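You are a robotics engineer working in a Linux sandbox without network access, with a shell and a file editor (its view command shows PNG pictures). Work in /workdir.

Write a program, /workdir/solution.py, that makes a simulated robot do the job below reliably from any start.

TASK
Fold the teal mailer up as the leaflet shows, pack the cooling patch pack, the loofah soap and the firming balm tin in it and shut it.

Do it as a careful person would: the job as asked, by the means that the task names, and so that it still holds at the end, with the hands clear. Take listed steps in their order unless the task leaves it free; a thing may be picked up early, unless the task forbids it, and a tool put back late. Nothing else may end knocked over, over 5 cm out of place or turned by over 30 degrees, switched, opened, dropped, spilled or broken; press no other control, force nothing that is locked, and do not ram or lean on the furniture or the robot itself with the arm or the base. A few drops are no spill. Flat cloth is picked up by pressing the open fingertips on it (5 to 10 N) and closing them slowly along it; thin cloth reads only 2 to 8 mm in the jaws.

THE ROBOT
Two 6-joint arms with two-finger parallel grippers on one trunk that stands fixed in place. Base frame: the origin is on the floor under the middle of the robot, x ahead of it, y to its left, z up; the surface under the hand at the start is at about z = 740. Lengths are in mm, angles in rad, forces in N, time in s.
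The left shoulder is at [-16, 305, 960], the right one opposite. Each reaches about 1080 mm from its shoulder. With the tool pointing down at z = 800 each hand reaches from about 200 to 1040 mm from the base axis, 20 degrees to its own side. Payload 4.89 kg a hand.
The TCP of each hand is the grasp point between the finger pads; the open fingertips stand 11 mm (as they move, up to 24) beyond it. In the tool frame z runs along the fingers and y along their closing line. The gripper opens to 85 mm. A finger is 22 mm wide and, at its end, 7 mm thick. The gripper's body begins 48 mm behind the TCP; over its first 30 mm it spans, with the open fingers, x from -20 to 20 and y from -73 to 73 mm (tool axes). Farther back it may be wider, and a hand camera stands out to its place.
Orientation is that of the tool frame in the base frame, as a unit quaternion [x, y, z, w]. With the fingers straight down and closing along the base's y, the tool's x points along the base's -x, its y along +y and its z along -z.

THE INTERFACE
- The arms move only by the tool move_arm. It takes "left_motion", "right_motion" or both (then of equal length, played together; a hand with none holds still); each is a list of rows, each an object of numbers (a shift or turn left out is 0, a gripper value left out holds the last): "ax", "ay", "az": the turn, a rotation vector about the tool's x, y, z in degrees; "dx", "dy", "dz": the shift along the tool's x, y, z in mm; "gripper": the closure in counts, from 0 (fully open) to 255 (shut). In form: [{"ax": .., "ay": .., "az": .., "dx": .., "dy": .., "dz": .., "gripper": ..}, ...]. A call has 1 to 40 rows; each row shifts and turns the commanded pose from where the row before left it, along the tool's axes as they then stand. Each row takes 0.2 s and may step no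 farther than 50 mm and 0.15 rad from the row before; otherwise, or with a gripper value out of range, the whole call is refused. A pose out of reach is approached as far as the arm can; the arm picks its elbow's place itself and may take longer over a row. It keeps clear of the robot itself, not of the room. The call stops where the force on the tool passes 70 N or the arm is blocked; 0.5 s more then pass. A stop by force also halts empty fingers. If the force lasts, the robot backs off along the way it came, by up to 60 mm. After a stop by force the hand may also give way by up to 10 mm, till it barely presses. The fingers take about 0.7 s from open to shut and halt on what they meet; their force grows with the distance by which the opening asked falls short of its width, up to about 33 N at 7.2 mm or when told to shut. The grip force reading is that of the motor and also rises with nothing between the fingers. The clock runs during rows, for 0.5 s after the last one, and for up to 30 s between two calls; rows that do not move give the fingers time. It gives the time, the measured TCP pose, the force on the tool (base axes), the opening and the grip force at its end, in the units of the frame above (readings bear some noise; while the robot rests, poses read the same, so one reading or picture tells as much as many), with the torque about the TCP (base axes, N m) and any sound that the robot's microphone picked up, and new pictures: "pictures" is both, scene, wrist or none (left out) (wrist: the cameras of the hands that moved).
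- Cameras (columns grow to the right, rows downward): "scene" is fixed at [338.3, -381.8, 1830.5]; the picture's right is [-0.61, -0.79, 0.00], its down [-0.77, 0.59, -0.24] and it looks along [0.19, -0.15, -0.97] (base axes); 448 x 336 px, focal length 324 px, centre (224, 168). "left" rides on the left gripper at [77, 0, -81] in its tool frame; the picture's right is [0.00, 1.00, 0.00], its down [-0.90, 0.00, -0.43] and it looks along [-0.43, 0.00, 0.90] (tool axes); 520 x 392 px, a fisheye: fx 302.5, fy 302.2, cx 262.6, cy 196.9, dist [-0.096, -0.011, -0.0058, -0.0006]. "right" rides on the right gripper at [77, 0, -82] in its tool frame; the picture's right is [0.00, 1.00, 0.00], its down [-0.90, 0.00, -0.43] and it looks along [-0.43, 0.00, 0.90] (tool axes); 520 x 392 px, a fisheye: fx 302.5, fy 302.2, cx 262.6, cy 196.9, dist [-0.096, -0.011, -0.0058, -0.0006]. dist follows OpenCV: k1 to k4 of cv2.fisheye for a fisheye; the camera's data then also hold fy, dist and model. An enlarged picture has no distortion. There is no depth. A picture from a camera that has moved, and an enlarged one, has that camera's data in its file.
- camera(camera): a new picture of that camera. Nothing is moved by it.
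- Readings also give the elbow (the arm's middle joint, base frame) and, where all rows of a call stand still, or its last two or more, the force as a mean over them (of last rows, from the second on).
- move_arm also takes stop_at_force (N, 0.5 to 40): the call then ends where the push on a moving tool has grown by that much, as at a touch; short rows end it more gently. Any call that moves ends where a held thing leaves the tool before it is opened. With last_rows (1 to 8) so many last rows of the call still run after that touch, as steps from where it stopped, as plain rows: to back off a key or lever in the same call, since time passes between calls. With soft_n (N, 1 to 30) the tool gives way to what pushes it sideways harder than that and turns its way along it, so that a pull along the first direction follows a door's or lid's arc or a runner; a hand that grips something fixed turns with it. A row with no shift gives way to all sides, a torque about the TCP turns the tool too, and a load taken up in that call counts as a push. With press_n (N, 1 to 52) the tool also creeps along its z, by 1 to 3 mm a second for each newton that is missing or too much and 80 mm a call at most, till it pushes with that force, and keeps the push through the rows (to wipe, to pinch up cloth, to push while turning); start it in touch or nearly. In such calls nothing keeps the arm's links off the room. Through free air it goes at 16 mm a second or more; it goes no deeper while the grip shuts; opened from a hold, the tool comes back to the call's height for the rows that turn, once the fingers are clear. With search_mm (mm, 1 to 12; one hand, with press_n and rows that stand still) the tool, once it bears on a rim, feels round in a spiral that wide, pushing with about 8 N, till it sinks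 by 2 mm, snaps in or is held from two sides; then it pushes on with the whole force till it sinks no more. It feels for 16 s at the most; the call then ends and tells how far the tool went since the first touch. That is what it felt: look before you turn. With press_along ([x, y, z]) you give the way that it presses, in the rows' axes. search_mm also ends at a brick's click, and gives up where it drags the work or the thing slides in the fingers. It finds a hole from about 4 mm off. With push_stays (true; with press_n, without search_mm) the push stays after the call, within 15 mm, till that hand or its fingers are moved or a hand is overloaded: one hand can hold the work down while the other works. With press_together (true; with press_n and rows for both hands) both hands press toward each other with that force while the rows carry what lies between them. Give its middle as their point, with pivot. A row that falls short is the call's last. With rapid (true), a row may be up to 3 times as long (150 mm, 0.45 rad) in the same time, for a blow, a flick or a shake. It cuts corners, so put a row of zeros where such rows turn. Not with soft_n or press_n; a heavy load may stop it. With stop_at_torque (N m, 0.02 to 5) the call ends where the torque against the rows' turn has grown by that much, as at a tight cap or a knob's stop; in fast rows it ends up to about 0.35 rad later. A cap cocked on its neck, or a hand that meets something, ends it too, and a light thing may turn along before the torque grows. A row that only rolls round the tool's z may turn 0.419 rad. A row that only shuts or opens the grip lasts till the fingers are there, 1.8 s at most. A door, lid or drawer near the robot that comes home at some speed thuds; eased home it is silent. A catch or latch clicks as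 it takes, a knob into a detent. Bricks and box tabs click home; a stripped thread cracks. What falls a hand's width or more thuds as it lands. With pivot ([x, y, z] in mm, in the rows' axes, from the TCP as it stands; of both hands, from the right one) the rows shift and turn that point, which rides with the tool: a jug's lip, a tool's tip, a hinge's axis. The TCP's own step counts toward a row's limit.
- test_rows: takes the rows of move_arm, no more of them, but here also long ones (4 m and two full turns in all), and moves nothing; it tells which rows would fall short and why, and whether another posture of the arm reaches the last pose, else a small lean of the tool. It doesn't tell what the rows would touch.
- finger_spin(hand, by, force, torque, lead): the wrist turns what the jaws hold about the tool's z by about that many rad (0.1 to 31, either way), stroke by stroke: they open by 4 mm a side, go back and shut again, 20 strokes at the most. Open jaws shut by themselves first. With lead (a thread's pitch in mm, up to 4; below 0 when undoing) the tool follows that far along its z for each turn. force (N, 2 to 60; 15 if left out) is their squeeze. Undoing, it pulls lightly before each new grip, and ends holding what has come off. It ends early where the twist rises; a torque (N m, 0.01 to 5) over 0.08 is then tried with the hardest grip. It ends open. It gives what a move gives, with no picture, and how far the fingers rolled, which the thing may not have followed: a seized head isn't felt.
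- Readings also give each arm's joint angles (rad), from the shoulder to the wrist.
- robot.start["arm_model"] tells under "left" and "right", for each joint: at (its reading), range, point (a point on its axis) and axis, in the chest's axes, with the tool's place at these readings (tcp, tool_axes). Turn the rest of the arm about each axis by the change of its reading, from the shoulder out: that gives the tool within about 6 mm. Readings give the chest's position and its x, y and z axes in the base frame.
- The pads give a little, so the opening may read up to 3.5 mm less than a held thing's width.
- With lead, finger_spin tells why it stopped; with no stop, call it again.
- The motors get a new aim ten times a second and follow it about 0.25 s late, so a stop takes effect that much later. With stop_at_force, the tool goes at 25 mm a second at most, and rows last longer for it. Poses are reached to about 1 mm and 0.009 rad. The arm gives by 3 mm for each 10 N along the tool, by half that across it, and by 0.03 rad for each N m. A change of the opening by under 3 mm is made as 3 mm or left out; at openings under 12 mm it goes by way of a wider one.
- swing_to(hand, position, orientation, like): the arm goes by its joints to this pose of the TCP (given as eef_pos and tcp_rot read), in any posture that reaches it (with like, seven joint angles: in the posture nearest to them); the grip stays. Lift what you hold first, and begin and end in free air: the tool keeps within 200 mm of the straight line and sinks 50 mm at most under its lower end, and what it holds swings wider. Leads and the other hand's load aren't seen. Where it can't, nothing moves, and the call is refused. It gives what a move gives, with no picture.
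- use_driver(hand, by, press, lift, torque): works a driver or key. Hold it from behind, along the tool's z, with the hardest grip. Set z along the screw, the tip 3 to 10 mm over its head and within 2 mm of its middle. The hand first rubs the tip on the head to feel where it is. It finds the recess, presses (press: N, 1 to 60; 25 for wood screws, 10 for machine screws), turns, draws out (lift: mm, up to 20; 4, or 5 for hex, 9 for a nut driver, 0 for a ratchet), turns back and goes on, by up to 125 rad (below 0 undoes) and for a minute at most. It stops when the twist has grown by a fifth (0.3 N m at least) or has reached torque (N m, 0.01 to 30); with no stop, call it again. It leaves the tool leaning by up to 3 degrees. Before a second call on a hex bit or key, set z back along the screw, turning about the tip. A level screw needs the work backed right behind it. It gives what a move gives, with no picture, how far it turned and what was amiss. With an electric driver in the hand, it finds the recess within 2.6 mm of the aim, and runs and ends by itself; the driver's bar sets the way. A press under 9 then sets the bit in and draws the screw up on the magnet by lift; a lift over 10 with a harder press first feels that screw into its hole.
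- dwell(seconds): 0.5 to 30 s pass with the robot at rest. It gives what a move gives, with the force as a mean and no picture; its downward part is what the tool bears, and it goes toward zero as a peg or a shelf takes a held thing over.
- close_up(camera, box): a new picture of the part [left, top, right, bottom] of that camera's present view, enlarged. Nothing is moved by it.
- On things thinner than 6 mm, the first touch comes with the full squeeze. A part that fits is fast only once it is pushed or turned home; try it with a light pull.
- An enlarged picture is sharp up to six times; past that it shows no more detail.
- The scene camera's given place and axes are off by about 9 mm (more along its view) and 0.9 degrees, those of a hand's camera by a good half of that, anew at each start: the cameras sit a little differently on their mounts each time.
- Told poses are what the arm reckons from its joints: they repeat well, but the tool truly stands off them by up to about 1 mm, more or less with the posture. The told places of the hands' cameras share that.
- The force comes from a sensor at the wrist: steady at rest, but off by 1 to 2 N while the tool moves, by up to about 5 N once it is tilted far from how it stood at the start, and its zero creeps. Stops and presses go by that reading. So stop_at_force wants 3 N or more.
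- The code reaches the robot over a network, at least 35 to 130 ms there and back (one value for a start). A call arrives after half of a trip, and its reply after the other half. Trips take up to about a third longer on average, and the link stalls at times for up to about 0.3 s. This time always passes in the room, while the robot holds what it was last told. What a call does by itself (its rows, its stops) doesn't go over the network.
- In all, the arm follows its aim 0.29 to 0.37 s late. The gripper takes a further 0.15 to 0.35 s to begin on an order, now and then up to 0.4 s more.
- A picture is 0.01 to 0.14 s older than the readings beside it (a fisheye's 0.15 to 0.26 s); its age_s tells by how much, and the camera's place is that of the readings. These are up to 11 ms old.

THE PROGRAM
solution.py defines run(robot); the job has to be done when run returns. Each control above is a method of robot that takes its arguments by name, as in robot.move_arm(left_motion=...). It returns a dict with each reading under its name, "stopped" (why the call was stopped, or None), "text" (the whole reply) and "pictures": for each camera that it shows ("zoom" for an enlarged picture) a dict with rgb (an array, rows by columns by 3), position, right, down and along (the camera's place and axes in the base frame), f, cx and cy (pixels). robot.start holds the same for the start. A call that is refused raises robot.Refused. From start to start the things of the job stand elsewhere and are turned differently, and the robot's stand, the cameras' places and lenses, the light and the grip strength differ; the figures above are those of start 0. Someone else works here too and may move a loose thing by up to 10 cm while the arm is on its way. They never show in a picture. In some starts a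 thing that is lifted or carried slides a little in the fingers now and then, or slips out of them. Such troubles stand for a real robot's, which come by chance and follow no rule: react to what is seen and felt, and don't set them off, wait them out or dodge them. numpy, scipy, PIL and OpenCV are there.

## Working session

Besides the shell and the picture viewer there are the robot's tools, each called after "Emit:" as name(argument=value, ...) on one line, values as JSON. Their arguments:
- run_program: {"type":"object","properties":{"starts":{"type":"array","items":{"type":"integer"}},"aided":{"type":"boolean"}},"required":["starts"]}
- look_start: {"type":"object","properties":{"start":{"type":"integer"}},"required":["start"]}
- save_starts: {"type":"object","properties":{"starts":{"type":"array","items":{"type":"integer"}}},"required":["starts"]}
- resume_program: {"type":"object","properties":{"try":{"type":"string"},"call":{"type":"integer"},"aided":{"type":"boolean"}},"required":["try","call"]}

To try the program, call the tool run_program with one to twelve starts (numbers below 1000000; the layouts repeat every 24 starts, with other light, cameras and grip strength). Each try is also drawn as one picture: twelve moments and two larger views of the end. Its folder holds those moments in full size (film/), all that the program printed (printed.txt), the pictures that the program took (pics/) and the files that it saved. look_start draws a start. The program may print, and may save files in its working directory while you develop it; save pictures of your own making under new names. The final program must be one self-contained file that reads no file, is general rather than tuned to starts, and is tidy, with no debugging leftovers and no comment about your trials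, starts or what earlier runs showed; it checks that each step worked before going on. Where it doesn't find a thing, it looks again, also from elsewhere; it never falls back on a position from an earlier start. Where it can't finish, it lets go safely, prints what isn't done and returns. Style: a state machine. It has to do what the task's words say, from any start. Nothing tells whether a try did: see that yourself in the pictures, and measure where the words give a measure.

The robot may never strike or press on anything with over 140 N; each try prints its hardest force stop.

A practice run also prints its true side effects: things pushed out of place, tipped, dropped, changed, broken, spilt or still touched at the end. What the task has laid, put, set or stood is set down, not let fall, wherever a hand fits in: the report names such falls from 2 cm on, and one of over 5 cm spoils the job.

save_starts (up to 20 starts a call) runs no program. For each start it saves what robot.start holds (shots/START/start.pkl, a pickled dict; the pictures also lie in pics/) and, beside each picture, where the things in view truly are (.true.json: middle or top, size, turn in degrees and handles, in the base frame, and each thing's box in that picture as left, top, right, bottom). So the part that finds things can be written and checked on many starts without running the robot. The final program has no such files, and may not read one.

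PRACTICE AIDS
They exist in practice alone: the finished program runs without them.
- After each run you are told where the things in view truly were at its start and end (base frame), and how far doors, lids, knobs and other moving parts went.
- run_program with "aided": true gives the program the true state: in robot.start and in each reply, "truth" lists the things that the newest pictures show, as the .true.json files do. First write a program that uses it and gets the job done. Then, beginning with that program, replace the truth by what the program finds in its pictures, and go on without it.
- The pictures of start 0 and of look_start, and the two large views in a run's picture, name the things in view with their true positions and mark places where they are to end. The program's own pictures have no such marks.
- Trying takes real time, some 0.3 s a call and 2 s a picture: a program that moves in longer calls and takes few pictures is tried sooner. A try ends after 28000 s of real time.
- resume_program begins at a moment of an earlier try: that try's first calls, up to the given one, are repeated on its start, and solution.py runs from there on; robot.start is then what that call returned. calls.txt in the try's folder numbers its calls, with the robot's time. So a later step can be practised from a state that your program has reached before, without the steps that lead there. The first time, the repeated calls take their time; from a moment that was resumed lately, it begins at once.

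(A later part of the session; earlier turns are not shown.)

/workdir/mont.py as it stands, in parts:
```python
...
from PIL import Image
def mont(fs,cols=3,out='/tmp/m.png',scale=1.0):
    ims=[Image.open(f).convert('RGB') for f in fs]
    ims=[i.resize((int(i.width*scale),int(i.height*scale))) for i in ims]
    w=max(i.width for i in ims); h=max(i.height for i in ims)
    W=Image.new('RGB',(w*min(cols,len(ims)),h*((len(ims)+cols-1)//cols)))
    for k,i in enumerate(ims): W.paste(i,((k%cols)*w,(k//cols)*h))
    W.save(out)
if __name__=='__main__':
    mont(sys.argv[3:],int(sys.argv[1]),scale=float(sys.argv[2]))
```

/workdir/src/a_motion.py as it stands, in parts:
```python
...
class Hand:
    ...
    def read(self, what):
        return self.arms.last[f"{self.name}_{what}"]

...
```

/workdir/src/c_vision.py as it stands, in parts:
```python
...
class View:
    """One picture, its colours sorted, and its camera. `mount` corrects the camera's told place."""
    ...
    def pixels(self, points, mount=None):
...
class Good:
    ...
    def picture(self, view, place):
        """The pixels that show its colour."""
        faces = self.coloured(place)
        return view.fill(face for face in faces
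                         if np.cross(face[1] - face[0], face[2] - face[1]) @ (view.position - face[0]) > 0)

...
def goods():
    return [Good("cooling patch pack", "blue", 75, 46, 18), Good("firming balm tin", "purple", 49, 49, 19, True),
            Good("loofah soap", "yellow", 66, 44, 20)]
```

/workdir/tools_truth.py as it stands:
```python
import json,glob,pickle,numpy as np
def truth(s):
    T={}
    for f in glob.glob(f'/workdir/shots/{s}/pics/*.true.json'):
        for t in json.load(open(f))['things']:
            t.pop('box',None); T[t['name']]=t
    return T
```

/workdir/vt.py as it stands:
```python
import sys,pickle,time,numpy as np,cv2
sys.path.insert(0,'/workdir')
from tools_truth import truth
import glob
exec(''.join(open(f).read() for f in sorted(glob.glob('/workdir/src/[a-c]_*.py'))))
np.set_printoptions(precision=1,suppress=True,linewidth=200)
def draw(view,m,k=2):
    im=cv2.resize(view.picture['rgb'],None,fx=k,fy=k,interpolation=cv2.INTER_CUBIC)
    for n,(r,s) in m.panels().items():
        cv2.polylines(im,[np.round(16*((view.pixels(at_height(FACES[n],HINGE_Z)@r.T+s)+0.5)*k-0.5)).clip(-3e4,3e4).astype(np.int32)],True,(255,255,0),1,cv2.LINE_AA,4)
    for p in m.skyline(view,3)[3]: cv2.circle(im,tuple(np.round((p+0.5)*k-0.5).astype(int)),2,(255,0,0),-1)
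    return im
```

Emit:
run_program(starts=[9,0,15,3], aided=true)

```text
start 9: the program ran to its end; ended at 1242 s after 561 calls; force stops 0; side effects: none; picture: runs/048_start9/film.png
truly, at the start (base frame, mm): teal mailer middle [734.0, 91.0, 741.0], turned -19.0 degrees; cooling patch pack middle [563.0, 356.0, 749.0], turned 53.0 degrees; teal mailer inside top [735.0, 94.0, 743.0], turned -19.0 degrees; loofah soap middle [419.0, 309.0, 750.0], turned -97.0 degrees; firming balm tin middle [1046.0, -174.0, 749.0], turned 58.0 degrees; wiring chart middle [768.0, 598.0, 873.0], turned 135.0 degrees; teal mailer front wall middle [705.0, 9.0, 741.0], turned to 0.0 degrees (shut 90.0, open 0.0); teal mailer left front ear middle [597.0, 48.0, 741.0], turned to -0.0 degrees (shut 90.0, open 0.0); teal mailer left lid wing middle [693.0, 289.0, 741.0], turned to 0.0 degrees (shut 90.0, open 0.0); teal mailer right front ear middle [814.0, -28.0, 741.0], turned to -0.0 degrees (shut 90.0, open 0.0); teal mailer tuck flap middle [818.0, 331.0, 741.0], turned to -0.0 degrees (shut 90.0, open 0.0); teal mailer left outer wall middle [617.0, 132.0, 741.0], turned to -0.0 degrees (shut 90.0, open 0.0); teal mailer left wall top middle [585.0, 143.0, 741.0], turned to 0.0 degrees (shut 90.0, open 0.0); teal mailer left back ear middle [654.0, 210.0, 741.0], turned to 0.0 degrees (shut 90.0, open 0.0); teal mailer lid middle [791.0, 253.0, 741.0], turned to -0.0 degrees (shut 90.0, open 0.0); teal mailer right outer wall middle [851.0, 50.0, 741.0], turned to -0.0 degrees (shut 90.0, open 0.0)
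truly, at the end (base frame, mm): teal mailer middle [734.0, 115.0, 741.0], turned -67.0 degrees; cooling patch pack middle [728.0, 131.0, 752.0], turned 23.0 degrees; teal mailer inside top [738.0, 117.0, 743.0], turned -67.0 degrees; loofah soap middle [438.0, 553.0, 750.0], turned 19.0 degrees; firming balm tin middle [818.0, -98.0, 750.0], turned 19.0 degrees; teal mailer right lid wing middle [831.0, 43.0, 858.0], turned to -1.4 degrees (shut 90.0, open 0.0); teal mailer tuck flap middle [792.0, 140.0, 939.0], turned to 0.1 degrees (shut 90.0, open 0.0); teal mailer right wall top middle [770.0, 32.0, 802.0], turned to 91.1 degrees (shut 90.0, open 0.0); teal mailer right outer wall middle [771.0, 29.0, 772.0], turned to 89.5 degrees (shut 90.0, open 0.0); teal mailer right inner wall middle [768.0, 36.0, 772.0], turned to 88.3 degrees (shut 90.0, open 0.0); teal mailer lid middle [789.0, 138.0, 857.0], turned to -1.5 degrees (shut 90.0, open 0.0); teal mailer front wall middle [682.0, 93.0, 772.0], turned to 89.4 degrees (shut 90.0, open 0.0); teal mailer back wall middle [787.0, 137.0, 772.0], turned to 89.2 degrees (shut 90.0, open 0.0); teal mailer left lid wing middle [748.0, 234.0, 858.0], turned to 0.1 degrees (shut 90.0, open 0.0); teal mailer left wall top middle [699.0, 198.0, 803.0], turned to 88.5 degrees (shut 90.0, open 0.0); teal mailer left inner wall middle [700.0, 194.0, 773.0], turned to 90.8 degrees (shut 90.0, open 0.0)
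truly, parts that move: teal mailer front wall turns from 90 (shut) to 0 (open) degrees: 0 at the start, -3.4 to 138.5 on the way, 89.4 at the end; teal mailer left front ear turns from 90 (shut) to 0 (open) degrees: -0 at the start, -7.6 to 143.4 on the way, 89.5 at the end; teal mailer left lid wing turns from 90 (shut) to 0 (open) degrees: 0 at the start, 0 to 0.1 on the way, 0.1 at the end; teal mailer right front ear turns from 90 (shut) to 0 (open) degrees: -0 at the start, -7.6 to 139.2 on the way, 89.5 at the end; teal mailer tuck flap turns from 90 (shut) to 0 (open) degrees: -0 at the start, -0 to 1.6 on the way, 0.1 at the end; teal mailer left outer wall turns from 90 (shut) to 0 (open) degrees: -0 at the start, -0 to 90.4 on the way, 89.5 at the end; teal mailer left wall top turns from 90 (shut) to 0 (open) degrees: 0 at the start, 0 to 99 on the way, 88.5 at the end; teal mailer left back ear turns from 90 (shut) to 0 (open) degrees: 0 at the start, -18.7 to 131.9 on the way, 89.5 at the end
 -0.3 FW85/89 BW90/89 LFE93/90 LBE84/90 LOW87/90 LWT136/88 LIW78/91 RFE94/90 RBE83/90 ROW87/90 RWT141/91 RIW75/88
  #444 blue None None
  #447 purple [ 801.8 -102. ] 4 err [0.8 0. ] 0 z 750.0
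Setback while trying to pack the goods: the firming balm tin met something in the box
#459 t=1031 PACK
  #461 see at [725.2 113.5] -68.8 n=144 0.94 err [ 0.5 -0. ] 0.2 FW85/89 BW90/89 LFE93/90 LBE84/90 LOW87/90 LWT137/88 LIW76/91 RFE95/90 RBE83/90 ROW87/90 RWT142/91 RIW73/88
  #461 blue None None
  #464 purple [ 806.1 -102.1] -4 err [ 3.1 -0.1] 0 z 750.0
Setback while trying to pack the goods: the firming balm tin met something in the box
#476 t=1066 PACK
  #478 see at [726.7 113.3] -68.5 n=143 0.96 err [0.9 0.4] 0.5 FW85/89 BW90/89 L-3/-1 LFE94/90 LBE84/90 LOW87/90 LWT139/88 LIW74/91 RFE96/90 RBE83/90 ROW87/90 RWT144/91 RIW72/88
  #478 blue None None
  #481 purple [ 809.6 -100.9] 4 err [2.6 1.1] 0 z 750.0
Setback while trying to pack the goods: the firming balm tin met something in the box
#493 t=1102 PACK
  #495 see at [727.3 113.7] -68.3 n=142 0.93 err [0.3 0.2] -0.3 FW85/89 BW90/89 LFE94/90 LBE84/90 LOW87/90 LWT140/88 LIW73/91 RFE96/90 RBE83/90 ROW87/90 RWT145/91 RIW71/88
  #495 blue None None
  #498 purple [ 811.3 -101.6] 6 err [ 2.3 -0.6] 0 z 750.0
Setback while trying to pack the goods: the firming balm tin met something in the box
#510 t=1136 PACK
  #512 see at [728.8 114.5] -67.9 n=138 0.93 err [-0.1  0.9] 0.1 FW85/89 BW90/89 LFE95/90 LBE84/90 LOW87/90 LWT141/88 LIW72/91 RFE97/90 RBE83/90 ROW87/90 RWT146/91 RIW70/88
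  #512 blue None None
  #515 purple [812.1 -99.9] -2 err [3.1 1.1] 0 z 750.0
Setback while trying to pack the goods: the firming balm tin met something in the box
#527 t=1171 PACK
  #529 see at [729.7 114.9] -67.9 n=146 0.95 err [-1.  0.] 0.1 FW85/89 BW90/89 LFE95/90 LBE84/90 LOW87/90 LWT143/88 LIW70/91 RFE98/90 RBE83/90 ROW87/90 RWT147/91 RIW68/88
  #529 blue None None
  #532 purple [815.8 -99.4] -4 err [2.8 0.6] 0 z 750.0
Setback while trying to pack the goods: the firming balm tin met something in the box
#544 t=1207 PACK
  #546 see at [731.9 114.8] -67.4 n=144 0.95 err [ 0.1 -0.2] 0.6 FW85/89 BW90/89 L-3/-2 LFE96/90 LBE84/90 LOW87/90 LWT144/88 LIW69/91 RFE99/90 RBE83/90 ROW87/90 RWT148/91 RIW67/88
  #546 blue None None
  #549 purple [816.2 -99.8] 2 err [ 2.2 -0.8] 0 z 750.0
Setback while trying to pack the goods: the firming balm tin met something in the box
Not done: pack the goods; fold the lid's wings in; bend the flap; shut the lid
cpu 18

start 0: the program ran to its end; ended at 1175 s after 555 calls; force stops 0; side effects: none; picture: runs/048_start0/film.png
truly, at the start (base frame, mm): teal mailer middle [440.0, -509.0, 741.0], turned -79.0 degrees; cooling patch pack middle [679.0, -121.0, 749.0], turned 96.0 degrees; teal mailer inside top [444.0, -508.0, 743.0], turned -79.0 degrees; loofah soap middle [416.0, -99.0, 750.0], turned 50.0 degrees; firming balm tin middle [506.0, -909.0, 749.0], turned 130.0 degrees; teal mailer front wall middle [355.0, -525.0, 741.0], turned to 0.0 degrees (shut 90.0, open 0.0); teal mailer back wall middle [526.0, -493.0, 741.0], turned to -0.0 degrees (shut 90.0, open 0.0); teal mailer right outer wall middle [463.0, -631.0, 741.0], turned to -0.0 degrees (shut 90.0, open 0.0); teal mailer right front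 ear middle [377.0, -637.0, 741.0], turned to -0.0 degrees (shut 90.0, open 0.0); teal mailer left outer wall middle [418.0, -387.0, 741.0], turned to -0.0 degrees (shut 90.0, open 0.0); teal mailer left front ear middle [335.0, -412.0, 741.0], turned to -0.0 degrees (shut 90.0, open 0.0); teal mailer right back ear middle [546.0, -606.0, 741.0], turned to 0.0 degrees (shut 90.0, open 0.0); teal mailer right wall top middle [469.0, -664.0, 741.0], turned to 0.0 degrees (shut 90.0, open 0.0); teal mailer left back ear middle [504.0, -380.0, 741.0], turned to 0.0 degrees (shut 90.0, open 0.0); teal mailer left wall top middle [412.0, -354.0, 741.0], turned to 0.0 degrees (shut 90.0, open 0.0); teal mailer right inner wall middle [476.0, -697.0, 741.0], turned to 0.0 degrees (shut 90.0, open 0.0)
truly, at the end (base frame, mm): teal mailer middle [531.0, -90.0, 741.0], turned -89.0 degrees; cooling patch pack middle [535.0, -38.0, 752.0], turned -1.0 degrees; teal mailer inside top [535.0, -90.0, 743.0], turned -89.0 degrees; loofah soap middle [536.0, -320.0, 750.0], turned 1.0 degrees; firming balm tin middle [550.0, -101.0, 752.0], turned 177.0 degrees; teal mailer right lid wing middle [592.0, -193.0, 858.0], turned to -1.4 degrees (shut 90.0, open 0.0); teal mailer tuck flap middle [592.0, -89.0, 939.0], turned to 1.1 degrees (shut 90.0, open 0.0); teal mailer right wall top middle [532.0, -180.0, 803.0], turned to 81.5 degrees (shut 90.0, open 0.0); teal mailer right outer wall middle [532.0, -183.0, 772.0], turned to 89.6 degrees (shut 90.0, open 0.0); teal mailer right inner wall middle [532.0, -176.0, 774.0], turned to 97.7 degrees (shut 90.0, open 0.0); teal mailer right front ear middle [500.0, -180.0, 771.0], turned to 89.5 degrees (shut 90.0, open 0.0); teal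 mailer lid middle [590.0, -89.0, 857.0], turned to -1.3 degrees (shut 90.0, open 0.0); teal mailer front wall middle [474.0, -90.0, 772.0], turned to 89.4 degrees (shut 90.0, open 0.0); teal mailer back wall middle [588.0, -89.0, 772.0], turned to 89.3 degrees (shut 90.0, open 0.0); teal mailer left lid wing middle [588.0, 16.0, 858.0], turned to 0.0 degrees (shut 90.0, open 0.0); teal mailer left wall top middle [529.0, 1.0, 802.0], turned to 93.7 degrees (shut 90.0, open 0.0)
truly, parts that move: teal mailer front wall turns from 90 (shut) to 0 (open) degrees: 0 at the start, -3.2 to 141.3 on the way, 89.4 at the end; teal mailer back wall turns from 90 (shut) to 0 (open) degrees: -0 at the start, -0.4 to 143.4 on the way, 89.3 at the end; teal mailer right outer wall turns from 90 (shut) to 0 (open) degrees: -0 at the start, -0 to 90.4 on the way, 89.6 at the end; teal mailer right front ear turns from 90 (shut) to 0 (open) degrees: -0 at the start, -13.4 to 141.3 on the way, 89.5 at the end; teal mailer left outer wall turns from 90 (shut) to 0 (open) degrees: -0 at the start, -0 to 90.4 on the way, 89.6 at the end; teal mailer left front ear turns from 90 (shut) to 0 (open) degrees: -0 at the start, -13.4 to 140.1 on the way, 89.5 at the end; teal mailer right back ear turns from 90 (shut) to 0 (open) degrees: 0 at the start, -15.9 to 135.9 on the way, 89.5 at the end; teal mailer right wall top turns from 90 (shut) to 0 (open) degrees: 0 at the start, -0.5 to 81.6 on the way, 81.5 at the end
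23 0.95 err [-1.9 -0.2] 0.0 FW85/89 BW90/89 LFE89/90 LBE89/90 LOW88/90 LWT140/94 LIW71/86 RFE94/90 RBE83/90 ROW86/90 RWT141/82 RIW75/98
  #455 blue [-87.6  10.1] -87 err [ 4.3 37.7] -175 z 752.0
  #455 purple None None
  #458 yellow [ 534.9 -319.1] 1 err [ 0.9 -0.1] 0 z 750.0
Setback while trying to pack the goods: the loofah soap met something in the box
#470 t=1004 PACK
  #472 see at [530.5 -87.7] -89.0 n=119 0.96 err [-2.3 -0.4] 0.0 FW84/89 BW90/89 LFE89/90 LBE89/90 LOW89/90 LWT141/94 LIW70/86 RFE94/90 RBE83/90 ROW86/90 RWT142/82 RIW73/98
  #472 blue [-86.3   7. ] -89 err [ 1.  36.7] -177 z 752.0
  #472 purple None None
  #475 yellow [ 535.9 -318.6] 2 err [-0.1  0.4] 1 z 750.0
Setback while trying to pack the goods: the loofah soap met something in the box
#487 t=1038 PACK
  #489 see at [530.6 -88.3] -88.8 n=126 0.95 err [-1.7 -0.4] 0.2 FW85/89 BW90/89 LFE89/90 LBE89/90 LOW88/90 LWT143/94 LIW69/86 RFE95/90 RBE83/90 ROW86/90 RWT143/82 RIW72/98
  #489 blue [-87.2   8.5] -88 err [ 2.3 37. ] -176 z 752.0
  #489 purple None None
  #492 yellow [ 537.  -318.8] 0 err [1.  0.2] 0 z 750.0
Setback while trying to pack the goods: the loofah soap met something in the box
#504 t=1072 PACK
  #506 see at [530.3 -88.4] -89.0 n=125 0.96 err [-1.6 -0.6] -0.0 FW85/89 BW90/89 LFE89/90 LBE89/90 LOW88/90 LWT144/94 LIW68/86 RFE96/90 RBE83/90 ROW86/90 RWT144/82 RIW70/98
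  #506 blue [-88.1   8.8] -87 err [ 2.6 37.8] -175 z 752.0
  #506 purple None None
  #509 yellow [ 534.1 -319.1] 1 err [ 0.1 -0.1] 0 z 750.0
Setback while trying to pack the goods: the loofah soap met something in the box
#521 t=1106 PACK
  #523 see at [531.  -88.5] -89.0 n=124 0.96 err [-1.5 -0. ] 0.0 FW85/89 BW90/89 LFE89/90 LBE89/90 LOW88/90 LWT145/94 LIW67/86 RFE96/90 RBE83/90 ROW86/90 RWT145/82 RIW69/98
  #523 blue [-88.7   7.4] -95 err [ 1.8 38.3] 177 z 752.0
  #523 purple None None
  #526 yellow [ 533.  -318.8] 2 err [0.  0.2] 1 z 750.0
Setback while trying to pack the goods: the loofah soap met something in the box
#538 t=1141 PACK
  #540 see at [530.6 -88.6] -88.9 n=122 0.97 err [-1.4 -0.4] 0.1 FW85/89 BW90/89 LFE89/90 LBE89/90 LOW88/90 LWT146/94 LIW66/86 RFE97/90 RBE83/90 ROW86/90 RWT146/82 RIW68/98
  #540 blue [-88.3   8.4] -87 err [ 2.3 37.9] -175 z 752.0
  #540 purple None None
  #543 yellow [ 535.6 -319.1] 0 err [-0.4 -0.1] 0 z 750.0
Setback while trying to pack the goods: the loofah soap met something in the box
Not done: pack the goods; fold the lid's wings in; bend the flap; shut the lid
cpu 20

start 15: the program ran to its end; ended at 1169 s after 532 calls; force stops 1, the hardest at 73 N; side effects: none; picture: runs/048_start15/film.png
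truly, at the start (base frame, mm): teal mailer middle [589.0, -471.0, 741.0], turned 60.0 degrees; cooling patch pack middle [565.0, -60.0, 749.0], turned 27.0 degrees; teal mailer inside top [586.0, -469.0, 743.0], turned 60.0 degrees; loofah soap middle [780.0, -309.0, 750.0], turned 60.0 degrees; firming balm tin middle [681.0, -840.0, 749.0], turned -39.0 degrees; teal mailer left lid wing middle [387.0, -474.0, 741.0], turned to 0.0 degrees (shut 90.0, open 0.0); teal mailer left back ear middle [457.0, -527.0, 741.0], turned to 0.0 degrees (shut 90.0, open 0.0); teal mailer lid middle [440.0, -384.0, 741.0], turned to -0.0 degrees (shut 90.0, open 0.0); teal mailer tuck flap middle [370.0, -343.0, 741.0], turned to -0.0 degrees (shut 90.0, open 0.0); teal mailer back wall middle [514.0, -427.0, 741.0], turned to -0.0 degrees (shut 90.0, open 0.0); teal mailer left wall top middle [509.0, -607.0, 741.0], turned to 0.0 degrees (shut 90.0, open 0.0); teal mailer left inner wall middle [493.0, -636.0, 741.0], turned to 0.0 degrees (shut 90.0, open 0.0); teal mailer left outer wall middle [527.0, -578.0, 741.0], turned to -0.0 degrees (shut 90.0, open 0.0); teal mailer right lid wing middle [492.0, -293.0, 741.0], turned to 0.0 degrees (shut 90.0, open 0.0); teal mailer left front ear middle [605.0, -614.0, 741.0], turned to -0.0 degrees (shut 90.0, open 0.0); teal mailer right back ear middle [573.0, -329.0, 741.0], turned to 0.0 degrees (shut 90.0, open 0.0)
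truly, at the end (base frame, mm): teal mailer middle [541.0, -51.0, 741.0], turned -88.0 degrees; cooling patch pack middle [545.0, 10.0, 752.0], turned 0.0 degrees; teal mailer inside top [545.0, -51.0, 743.0], turned -88.0 degrees; loofah soap middle [550.0, -278.0, 750.0], turned 2.0 degrees; firming balm tin middle [565.0, -58.0, 752.0], turned -20.0 degrees; teal mailer right lid wing middle [604.0, -154.0, 858.0], turned to -1.4 degrees (shut 90.0, open 0.0); teal mailer tuck flap middle [603.0, -49.0, 939.0], turned to 1.1 degrees (shut 90.0, open 0.0); teal mailer right wall top middle [544.0, -141.0, 803.0], turned to 85.8 degrees (shut 90.0, open 0.0); teal mailer right outer wall middle [544.0, -144.0, 772.0], turned to 89.5 degrees (shut 90.0, open 0.0); teal mailer right inner wall middle [544.0, -137.0, 773.0], turned to 93.5 degrees (shut 90.0, open 0.0); teal mailer lid middle [601.0, -49.0, 857.0], turned to -1.5 degrees (shut 90.0, open 0.0); teal mailer front wall middle [485.0, -52.0, 772.0], turned to 89.4 degrees (shut 90.0, open 0.0); teal mailer back wall middle [598.0, -49.0, 772.0], turned to 89.4 degrees (shut 90.0, open 0.0); teal mailer left lid wing middle [598.0, 55.0, 858.0], turned to 0.0 degrees (shut 90.0, open 0.0); teal mailer left wall top middle [539.0, 39.0, 802.0], turned to 93.7 degrees (shut 90.0, open 0.0); teal mailer left inner wall middle [539.0, 36.0, 772.0], turned to 85.7 degrees (shut 90.0, open 0.0)
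truly, parts that move: teal mailer left lid wing turns from 90 (shut) to 0 (open) degrees: 0 at the start, 0 to 0 on the way, 0 at the end; teal mailer left back ear turns from 90 (shut) to 0 (open) degrees: 0 at the start, -16.6 to 131.4 on the way, 89.5 at the end; teal mailer lid turns from 90 (shut) to 0 (open) degrees: -0 at the start, -2.8 to 6.9 on the way, -1.5 at the end; teal mailer tuck flap turns from 90 (shut) to 0 (open) degrees: -0 at the start, -0 to 1.6 on the way, 1.1 at the end; teal mailer back wall turns from 90 (shut) to 0 (open) degrees: -0 at the start, -0.3 to 143.7 on the way, 89.4 at the end; teal mailer left wall top turns from 90 (shut) to 0 (open) degrees: 0 at the start, 0 to 98.8 on the way, 93.7 at the end; teal mailer left inner wall turns from 90 (shut) to 0 (open) degrees: 0 at the start, 0 to 99.9 on the way, 85.7 at the end; teal mailer left outer wall turns from 90 (shut) to 0 (open) degrees: -0 at the start, -0 to 90.4 on the way, 89.6 at the end
9.3] 180 z 752.0
  #432 purple [10.  24.3] 88 err [2.1 2.2] 0 z 752.0
  #435 yellow [ 549.7 -277.2] 1 err [1.7 1.8] -1 z 750.0
Setback while trying to pack the goods: the loofah soap met something in the box
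#447 t=995 PACK
  #449 see at [542.4 -47.6] -88.5 n=127 0.97 err [-3.4  1.5] -0.5 FW84/89 BW90/89 LFE77/90 LBE74/90 LOW89/90 LWT131/94 LIW81/86 RFE97/90 RBE84/90 ROW86/90 RWT143/86 RIW72/94
  #449 blue [-96.7   7.2] -95 err [ 2.1 39.3] 176 z 752.0
  #449 purple [10.1 24.4] 89 err [2.1 1.9] 0 z 752.0
  #452 yellow [ 549.2 -276.7] 2 err [1.2 1.3] 0 z 750.0
Setback while trying to pack the goods: the loofah soap met something in the box
#464 t=1030 PACK
  #466 see at [542.3 -47.4] -88.5 n=129 0.98 err [-3.6  1.4] -0.5 FW83/89 BW90/89 LFE78/90 LBE74/90 LOW89/90 LWT132/94 LIW80/86 RFE97/90 RBE84/90 ROW86/90 RWT145/86 RIW71/94
  #466 blue [-97.6   9.4] -96 err [ 4.1 40.4] 176 z 752.0
  #466 purple [10.  25.3] 95 err [2.9 2.3] 0 z 752.0
  #469 yellow [ 550.1 -276.9] 1 err [1.1 1.1] 0 z 750.0
Setback while trying to pack the goods: the loofah soap met something in the box
#481 t=1064 PACK
  #483 see at [542.  -47.5] -88.3 n=123 0.95 err [-3.5  1.1] -0.3 FW84/89 BW90/89 LFE78/90 LBE74/90 LOW89/90 LWT133/94 LIW78/86 RFE98/90 RBE84/90 ROW86/90 RWT146/86 RIW70/94
  #483 blue [-95.8   6.9] -88 err [ 1.1 38.5] -176 z 752.0
  #483 purple [ 9.3 25.1] 88 err [2.3 3. ] 0 z 752.0
  #486 yellow [ 549.2 -276.2] 2 err [1.2 1.8] 2 z 750.0
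Setback while trying to pack the goods: the loofah soap met something in the box
#498 t=1100 PACK
  #500 see at [542.3 -47.3] -88.4 n=129 0.96 err [-3.7  1.4] -0.4 FW85/89 BW90/89 LFE77/90 LBE75/90 LOW89/90 LWT134/94 LIW77/86 RFE98/90 RBE84/90 ROW86/90 RWT147/86 RIW68/94
  #500 blue [-96.    5.6] -96 err [ 0.2 38.9] 176 z 752.0
  #500 purple [10.2 25.2] 80 err [2.8 1.3] 0 z 752.0
  #503 yellow [ 549.2 -276.2] 2 err [1.2 1.8] 0 z 750.0
Setback while trying to pack the goods: the loofah soap met something in the box
#515 t=1134 PACK
  #517 see at [542.2 -47.3] -88.4 n=122 0.98 err [-3.6  1.3] -0.4 FW82/89 BW90/89 L-3/-2 LFE78/90 LBE75/90 LOW89/90 LWT135/94 LIW76/86 RFE99/90 RBE84/90 ROW86/90 RWT148/86 RIW67/94
  #517 blue [-97.1   7.5] -92 err [ 2.  39.9] -180 z 752.0
  #517 purple [ 9.5 25.3] 92 err [2.7 1.9] 0 z 752.0
  #520 yellow [ 548.  -276.8] 1 err [-0.   1.2] -1 z 750.0
Setback while trying to pack the goods: the loofah soap met something in the box
Not done: pack the goods; fold the lid's wings in; bend the flap; shut the lid
cpu 21

start 3: the program ran to its end; ended at 133 s after 112 calls; force stops 0; side effects: none; picture: runs/048_start3/film.png
truly, at the start (base frame, mm): teal mailer middle [766.0, -60.0, 741.0], turned -154.0 degrees; cooling patch pack middle [610.0, 188.0, 749.0], turned -83.0 degrees; teal mailer inside top [768.0, -64.0, 743.0], turned -154.0 degrees; loofah soap middle [520.0, 115.0, 750.0], turned 171.0 degrees; firming balm tin middle [1009.0, -318.0, 749.0], turned 73.0 degrees; teal mailer front wall middle [727.0, 17.0, 741.0], turned to 0.0 degrees (shut 90.0, open 0.0); wiring chart middle [803.0, 351.0, 873.0], turned 135.0 degrees; teal mailer right front ear middle [625.0, -35.0, 741.0], turned to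 -0.0 degrees (shut 90.0, open 0.0); teal mailer left front ear middle [830.0, 68.0, 741.0], turned to -0.0 degrees (shut 90.0, open 0.0); teal mailer right inner wall middle [595.0, -145.0, 741.0], turned to 0.0 degrees (shut 90.0, open 0.0); teal mailer right back ear middle [701.0, -188.0, 741.0], turned to 0.0 degrees (shut 90.0, open 0.0); teal mailer right outer wall middle [655.0, -115.0, 741.0], turned to -0.0 degrees (shut 90.0, open 0.0); teal mailer right wall top middle [625.0, -131.0, 741.0], turned to 0.0 degrees (shut 90.0, open 0.0); teal mailer right lid wing middle [750.0, -262.0, 741.0], turned to 0.0 degrees (shut 90.0, open 0.0); teal mailer left outer wall middle [877.0, -5.0, 741.0], turned to -0.0 degrees (shut 90.0, open 0.0); teal mailer left wall top middle [907.0, 10.0, 741.0], turned to 0.0 degrees (shut 90.0, open 0.0)
truly, at the end (base frame, mm): teal mailer middle [766.0, -60.0, 741.0], turned -154.0 degrees; cooling patch pack middle [610.0, 188.0, 749.0], turned -83.0 degrees; teal mailer inside top [768.0, -64.0, 743.0], turned -154.0 degrees; loofah soap middle [520.0, 115.0, 750.0], turned 171.0 degrees; firming balm tin middle [1009.0, -318.0, 749.0], turned 73.0 degrees; wiring chart middle [803.0, 351.0, 873.0], turned 135.0 degrees; teal mailer front wall middle [727.0, 17.0, 741.0], turned to 0.0 degrees (shut 90.0, open 0.0); teal mailer right front ear middle [625.0, -35.0, 741.0], turned to -0.0 degrees (shut 90.0, open 0.0); teal mailer left front ear middle [830.0, 68.0, 741.0], turned to -0.0 degrees (shut 90.0, open 0.0)
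truly, parts that move: teal mailer front wall turns from 90 (shut) to 0 (open) degrees: 0 at the start, 0 to 0 on the way, 0 at the end; teal mailer right front ear turns from 90 (shut) to 0 (open) degrees: -0 at the start, -0 to -0 on the way, -0 at the end; teal mailer left front ear turns from 90 (shut) to 0 (open) degrees: -0 at the start, -0 to -0 on the way, -0 at the end; teal mailer right inner wall turns from 90 (shut) to 0 (open) degrees: 0 at the start, 0 to 0 on the way, 0 at the end; teal mailer right back ear turns from 90 (shut) to 0 (open) degrees: 0 at the start, 0 to 0 on the way, 0 at the end; teal mailer right outer wall turns from 90 (shut) to 0 (open) degrees: -0 at the start, -0 to -0 on the way, -0 at the end; teal mailer right wall top turns from 90 (shut) to 0 (open) degrees: 0 at the start, 0 to 0 on the way, 0 at the end; teal mailer right lid wing turns from 90 (shut) to 0 (open) degrees: 0 at the start, 0 to 0 on the way, 0 at the end
#0 t=0 SURVEY
  #10 see at [765.9 -59.4] -153.6 n=595 0.99 err [-0.2 -0.6] 0.4
  mount right [1.33, -1.05, -2.62, 0.03, 0.16, 0.05] 3
#12 t=19 CLEAR
  #15 blue [647.5 195.1] 92 err [37.5  7.1] 175 z 749.0
  #17 blue [611.8 187. ] -84 err [ 1.8 -1. ] -1 z 749.0
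  #19 blue None None
  #21 blue None None
Setback while trying to clear the way for the blank: the cooling patch pack isn't seen clearly
#24 t=40 CLEAR
  #26 blue None None
  #28 blue None None
  #30 blue None None
  #32 blue None None
Setback while trying to clear the way for the blank: the cooling patch pack isn't seen clearly
#35 t=51 CLEAR
  #37 blue None None
  #39 blue None None
  #41 blue None None
  #43 blue None None
Setback while trying to clear the way for the blank: the cooling patch pack isn't seen clearly
#46 t=63 CLEAR
  #48 blue None None
  #50 blue None None
  #52 blue None None
  #54 blue None None
Setback while trying to clear the way for the blank: the cooling patch pack isn't seen clearly
#57 t=75 CLEAR
  #59 blue None None
  #61 blue None None
  #63 blue None None
  #65 blue None None
Setback while trying to clear the way for the blank: the cooling patch pack isn't seen clearly
#68 t=86 CLEAR
  #70 blue None None
  #72 blue None None
  #74 blue None None
  #76 blue None None
Setback while trying to clear the way for the blank: the cooling patch pack isn't seen clearly
#79 t=98 CLEAR
  #81 blue None None
  #83 blue None None
  #85 blue None None
  #87 blue None None
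Setback while trying to clear the way for the blank: the cooling patch pack isn't seen clearly
#90 t=110 CLEAR
  #92 blue None None
  #94 blue None None
  #96 blue None None
  #98 blue None None
Setback while trying to clear the way for the blank: the cooling patch pack isn't seen clearly
#101 t=121 CLEAR
  #103 blue None None
  #105 blue None None
  #107 blue None None
  #109 blue None None
Setback while trying to clear the way for the blank: the cooling patch pack isn't seen clearly
Not done: clear the way for the blank; slide the blank to the table's edge; lift the back wall; fold the front wall up; fold the back wall up; move the mailer clear of the table's edge; fold the four ears in; roll both sides over till they lock; pack the goods; fold the lid's wings in; bend the flap; shut the lid
cpu 10
```

```bash
cd /workdir; awk '/DRAG/{f=1} f' runs/048_start9/printed.txt | cut -c1-190 | head -42
```

```text
#124 t=320 DRAG
#131 t=334 DRAG
  #134 see at [681.2 107.8] -68.4 n=217 0.96 err [-0.1 -0.8] 0.6 FW82/82 BW80/81 LBE-5/-6 LIW3/0 RBE-5/-6
#134 t=337 EARS
#147 t=376 EARS
  #150 see at [681.7 104.9] -68.5 n=243 0.96 err [-0.4 -1.2] 0.5 FW77/79 BW82/86 LFE85/83 LBE81/76 LIW4/0 RBE-5/-6
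#163 t=419 EARS
  #166 see at [682.5 105. ] -68.4 n=275 0.95 err [-0.2 -0.5] 0.6 FW78/81 BW80/84 LFE85/83 LBE80/76 LWT3/0 LIW4/0 RFE84/80 RBE82/79 RIW3/0
#166 t=421 SIDES
   #187 TXT heard: click, click
  lock True 2
#191 t=489 SIDES
  #194 see at [683.8 102.6] -68.2 n=306 0.92 err [ 0.3 -0.3] -0.2 FW88/88 BW85/87 LFE85/83 LBE81/75 LWT3/1 LIW5/0 RFE84/90 RBE83/90 ROW89/90 RWT97/91 RIW88/88
   #203 STOP stopped in row 14 (left hand): the held thing left the tool; the commanded pose is now the measured one
   #210 TXT heard: click, click
  lock True 2
#216 t=553 SIDES
  #219 see at [688.2 104.7] -67.5 n=345 0.88 err [0.3 0. ] 0.5 FW90/89 BW86/89 LFE85/90 LBE84/90 LOW88/90 LWT98/88 LIW88/91 RFE84/90 RBE83/90 ROW89/90 RWT98/91 RIW88/88
#219 t=557 PACK
  #222 see at [687.7 105.6] -67.5 n=80 0.82 err [-0.7 -0.1] 0.5 FW89/89 BW88/89 LFE85/90 LBE84/90 LOW89/90 LWT100/88 LIW88/91 RFE84/90 RBE83/90 ROW87/90 RWT102/91 RIW88/88
  #226 blue [545.9 447. ] 2 err [-0.1 -0. ] -1 z 749.0
#237 t=598 PACK
  #239 see at [688.1 105.3] -67.9 n=85 0.83 err [-0.3  0.2] 0.1 FW84/89 BW88/89 LFE86/90 LBE84/90 LOW89/90 LWT101/88 LIW88/91 RFE85/90 RBE83/90 ROW87/90 RWT105/91 RIW88/88
  #242 blue None None
  #244 blue [695.1 174.3] -171 err [-5.9 43.3] 175 z 758.0
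  #246 blue [713.  127.9] 14 err [ 6.  -0.1] -4 z 752.0
  #248 blue [723.6 134.5] 18 err [16.6  6.5] 0 z 752.0
Setback while trying to pack the goods: the cooling patch pack isn't seen clearly
#251 t=616 PACK
  #253 see at [712.9 112.8] -72.1 n=94 0.84 err [-0.5  1.1] -0.1 FW85/89 BW88/89 LFE86/90 LBE84/90 LOW89/90 LWT107/88 LIW90/91 RFE85/90 RBE83/90 ROW87/90 RWT109/91 RIW89/88
  #253 blue [-53.5  13.7] -86 err [ 2.4 39.9] -176 z 752.0
  #257 purple [1050.3 -173.5] 10 err [4.3 0.5] 0 z 749.0
  #259 purple [1050.1 -173.6] -2 err [4.1 0.4] 0 z 749.0
Setback while trying to pack the goods: the firming balm tin met something in the box
#271 t=660 PACK
  #273 see at [712.4 112.2] -71.5 n=106 0.92 err [-0.   0.4] 0.5 FW84/89 BW89/89 LFE87/90 LBE84/90 LOW88/90 LWT111/88 LIW90/91 RFE86/90 RBE83/90 ROW87/90 RWT113/91 RIW89/88
  #273 blue None None
#277 t=668 PACK
  #279 see at [712.1 112.1] -71.5 n=82 0.85 err [-0.1  0.1] 0.5 FW84/89 BW89/89 LFE87/90 LBE84/90 LOW88/90 LWT113/88 LIW90/91 RFE86/90 RBE83/90 ROW88/90 RWT116/91 RIW89/88
  #279 blue None None
#283 t=676 PACK
  #285 see at [712.4 112. ] -71.5 n=101 0.90 err [0.1 0.4] 0.5 FW84/89 BW90/89 LFE88/90 LBE84/90 LOW88/90 LWT116/88 LIW90/91 RFE87/90 RBE83/90 ROW87/90 RWT120/91 RIW89/88
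```

```bash
cd /workdir && ls runs/048_start0/good* runs/048_start9/good* runs/048_start15/good* | sed 's/.*good//; s/.pkl//' | tr '\n' ' '; cat > /tmp/g.py <<'E'
exec(open('/workdir/vt.py').read())
import sys
def load(f):
    d=pickle.load(open(f,'rb')); v=View(*d['views'][0]); g=[x for x in goods() if x.name==d['name']][0]; return d,v,g
def crop(v,p,r=90,k=2):
    c=v.pixels(np.array(p,float)).astype(int)
    def cut(im):
        im=cv2.copyMakeBorder(im,400,400,400,400,cv2.BORDER_CONSTANT); return cv2.resize(im[c[1]+400-r:c[1]+400+r,c[0]+400-r:c[0]+400+r],None,fx=k,fy=k,interpolation=cv2.INTER_CUBIC)
    return cut
if __name__=='__main__':
    top,bot=[],[]
    for f in sys.argv[1:]:
        d,v,g=load(f); t=d['truth'][g.name]; cut=crop(v,t['centre'],80)
        top.append(cut(v.picture['rgb'])); m=v.picture['rgb']//3; m[v.colours[g.colour]]=255; bot.append(cut(m))
    cv2.imwrite('/tmp/m.png',np.vstack([np.hstack(top),np.hstack(bot)])[...,::-1])
E
python3 /tmp/g.py runs/048_start3/goodblue_019.pkl runs/048_start9/goodblue_444.pkl runs/048_start0/goodblue_455.pkl runs/048_start0/goodpurple_455.pkl
```

```text
blue_014 blue_016 blue_025 blue_027 blue_029 blue_227 blue_240 blue_247 blue_265 blue_271 blue_277 blue_283 blue_300 blue_319 blue_336 blue_353 blue_370 blue_387 blue_404 blue_421 blue_438 blue_455 blue_472 blue_489 blue_506 blue_523 blue_540 purple_250 purple_252 purple_265 purple_271 purple_277 purple_283 purple_300 purple_319 purple_336 purple_353 purple_370 purple_387 purple_404 purple_421 purple_438 purple_455 purple_472 purple_489 purple_506 purple_523 purple_540 yellow_040 yellow_042 yellow_286 yellow_303 yellow_305 yellow_322 yellow_339 yellow_356 yellow_373 yellow_390 yellow_407 yellow_424 yellow_441 yellow_458 yellow_475 yellow_492 yellow_509 yellow_526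 yellow_543 blue_014 blue_016 blue_227 blue_240 blue_246 blue_254 blue_273 blue_280 blue_296 blue_302 blue_308 blue_314 blue_325 blue_345 blue_364 blue_381 blue_398 blue_415 blue_432 blue_449 blue_466 blue_483 blue_500 blue_517 purple_257 purple_259 purple_283 purple_296 purple_302 purple_308 purple_314 purple_325 purple_345 purple_364 purple_381 purple_398 purple_415 purple_432 purple_449 purple_466 purple_483 purple_500 purple_517 yellow_027 yellow_029 yellow_280 yellow_329 yellow_331 yellow_348 yellow_350 yellow_367 yellow_384 yellow_401 yellow_418 yellow_435 yellow_452 yellow_469 yellow_486 yellow_503 yellow_520 blue_015 blue_017 blue_226 blue_242 blue_244 blue_246 blue_248 blue_253 blue_273 blue_279 blue_285 blue_291 blue_308 blue_325 blue_342 blue_359 blue_376 blue_393 blue_410 blue_427 blue_444 blue_461 blue_478 blue_495 blue_512 blue_529 blue_546 purple_257 purple_259 purple_294 purple_311 purple_328 purple_345 purple_362 purple_379 purple_396 purple_413 purple_430 purple_447 purple_464 purple_481 purple_498 purple_515 purple_532 purple_549 yellow_028 yellow_030 
```

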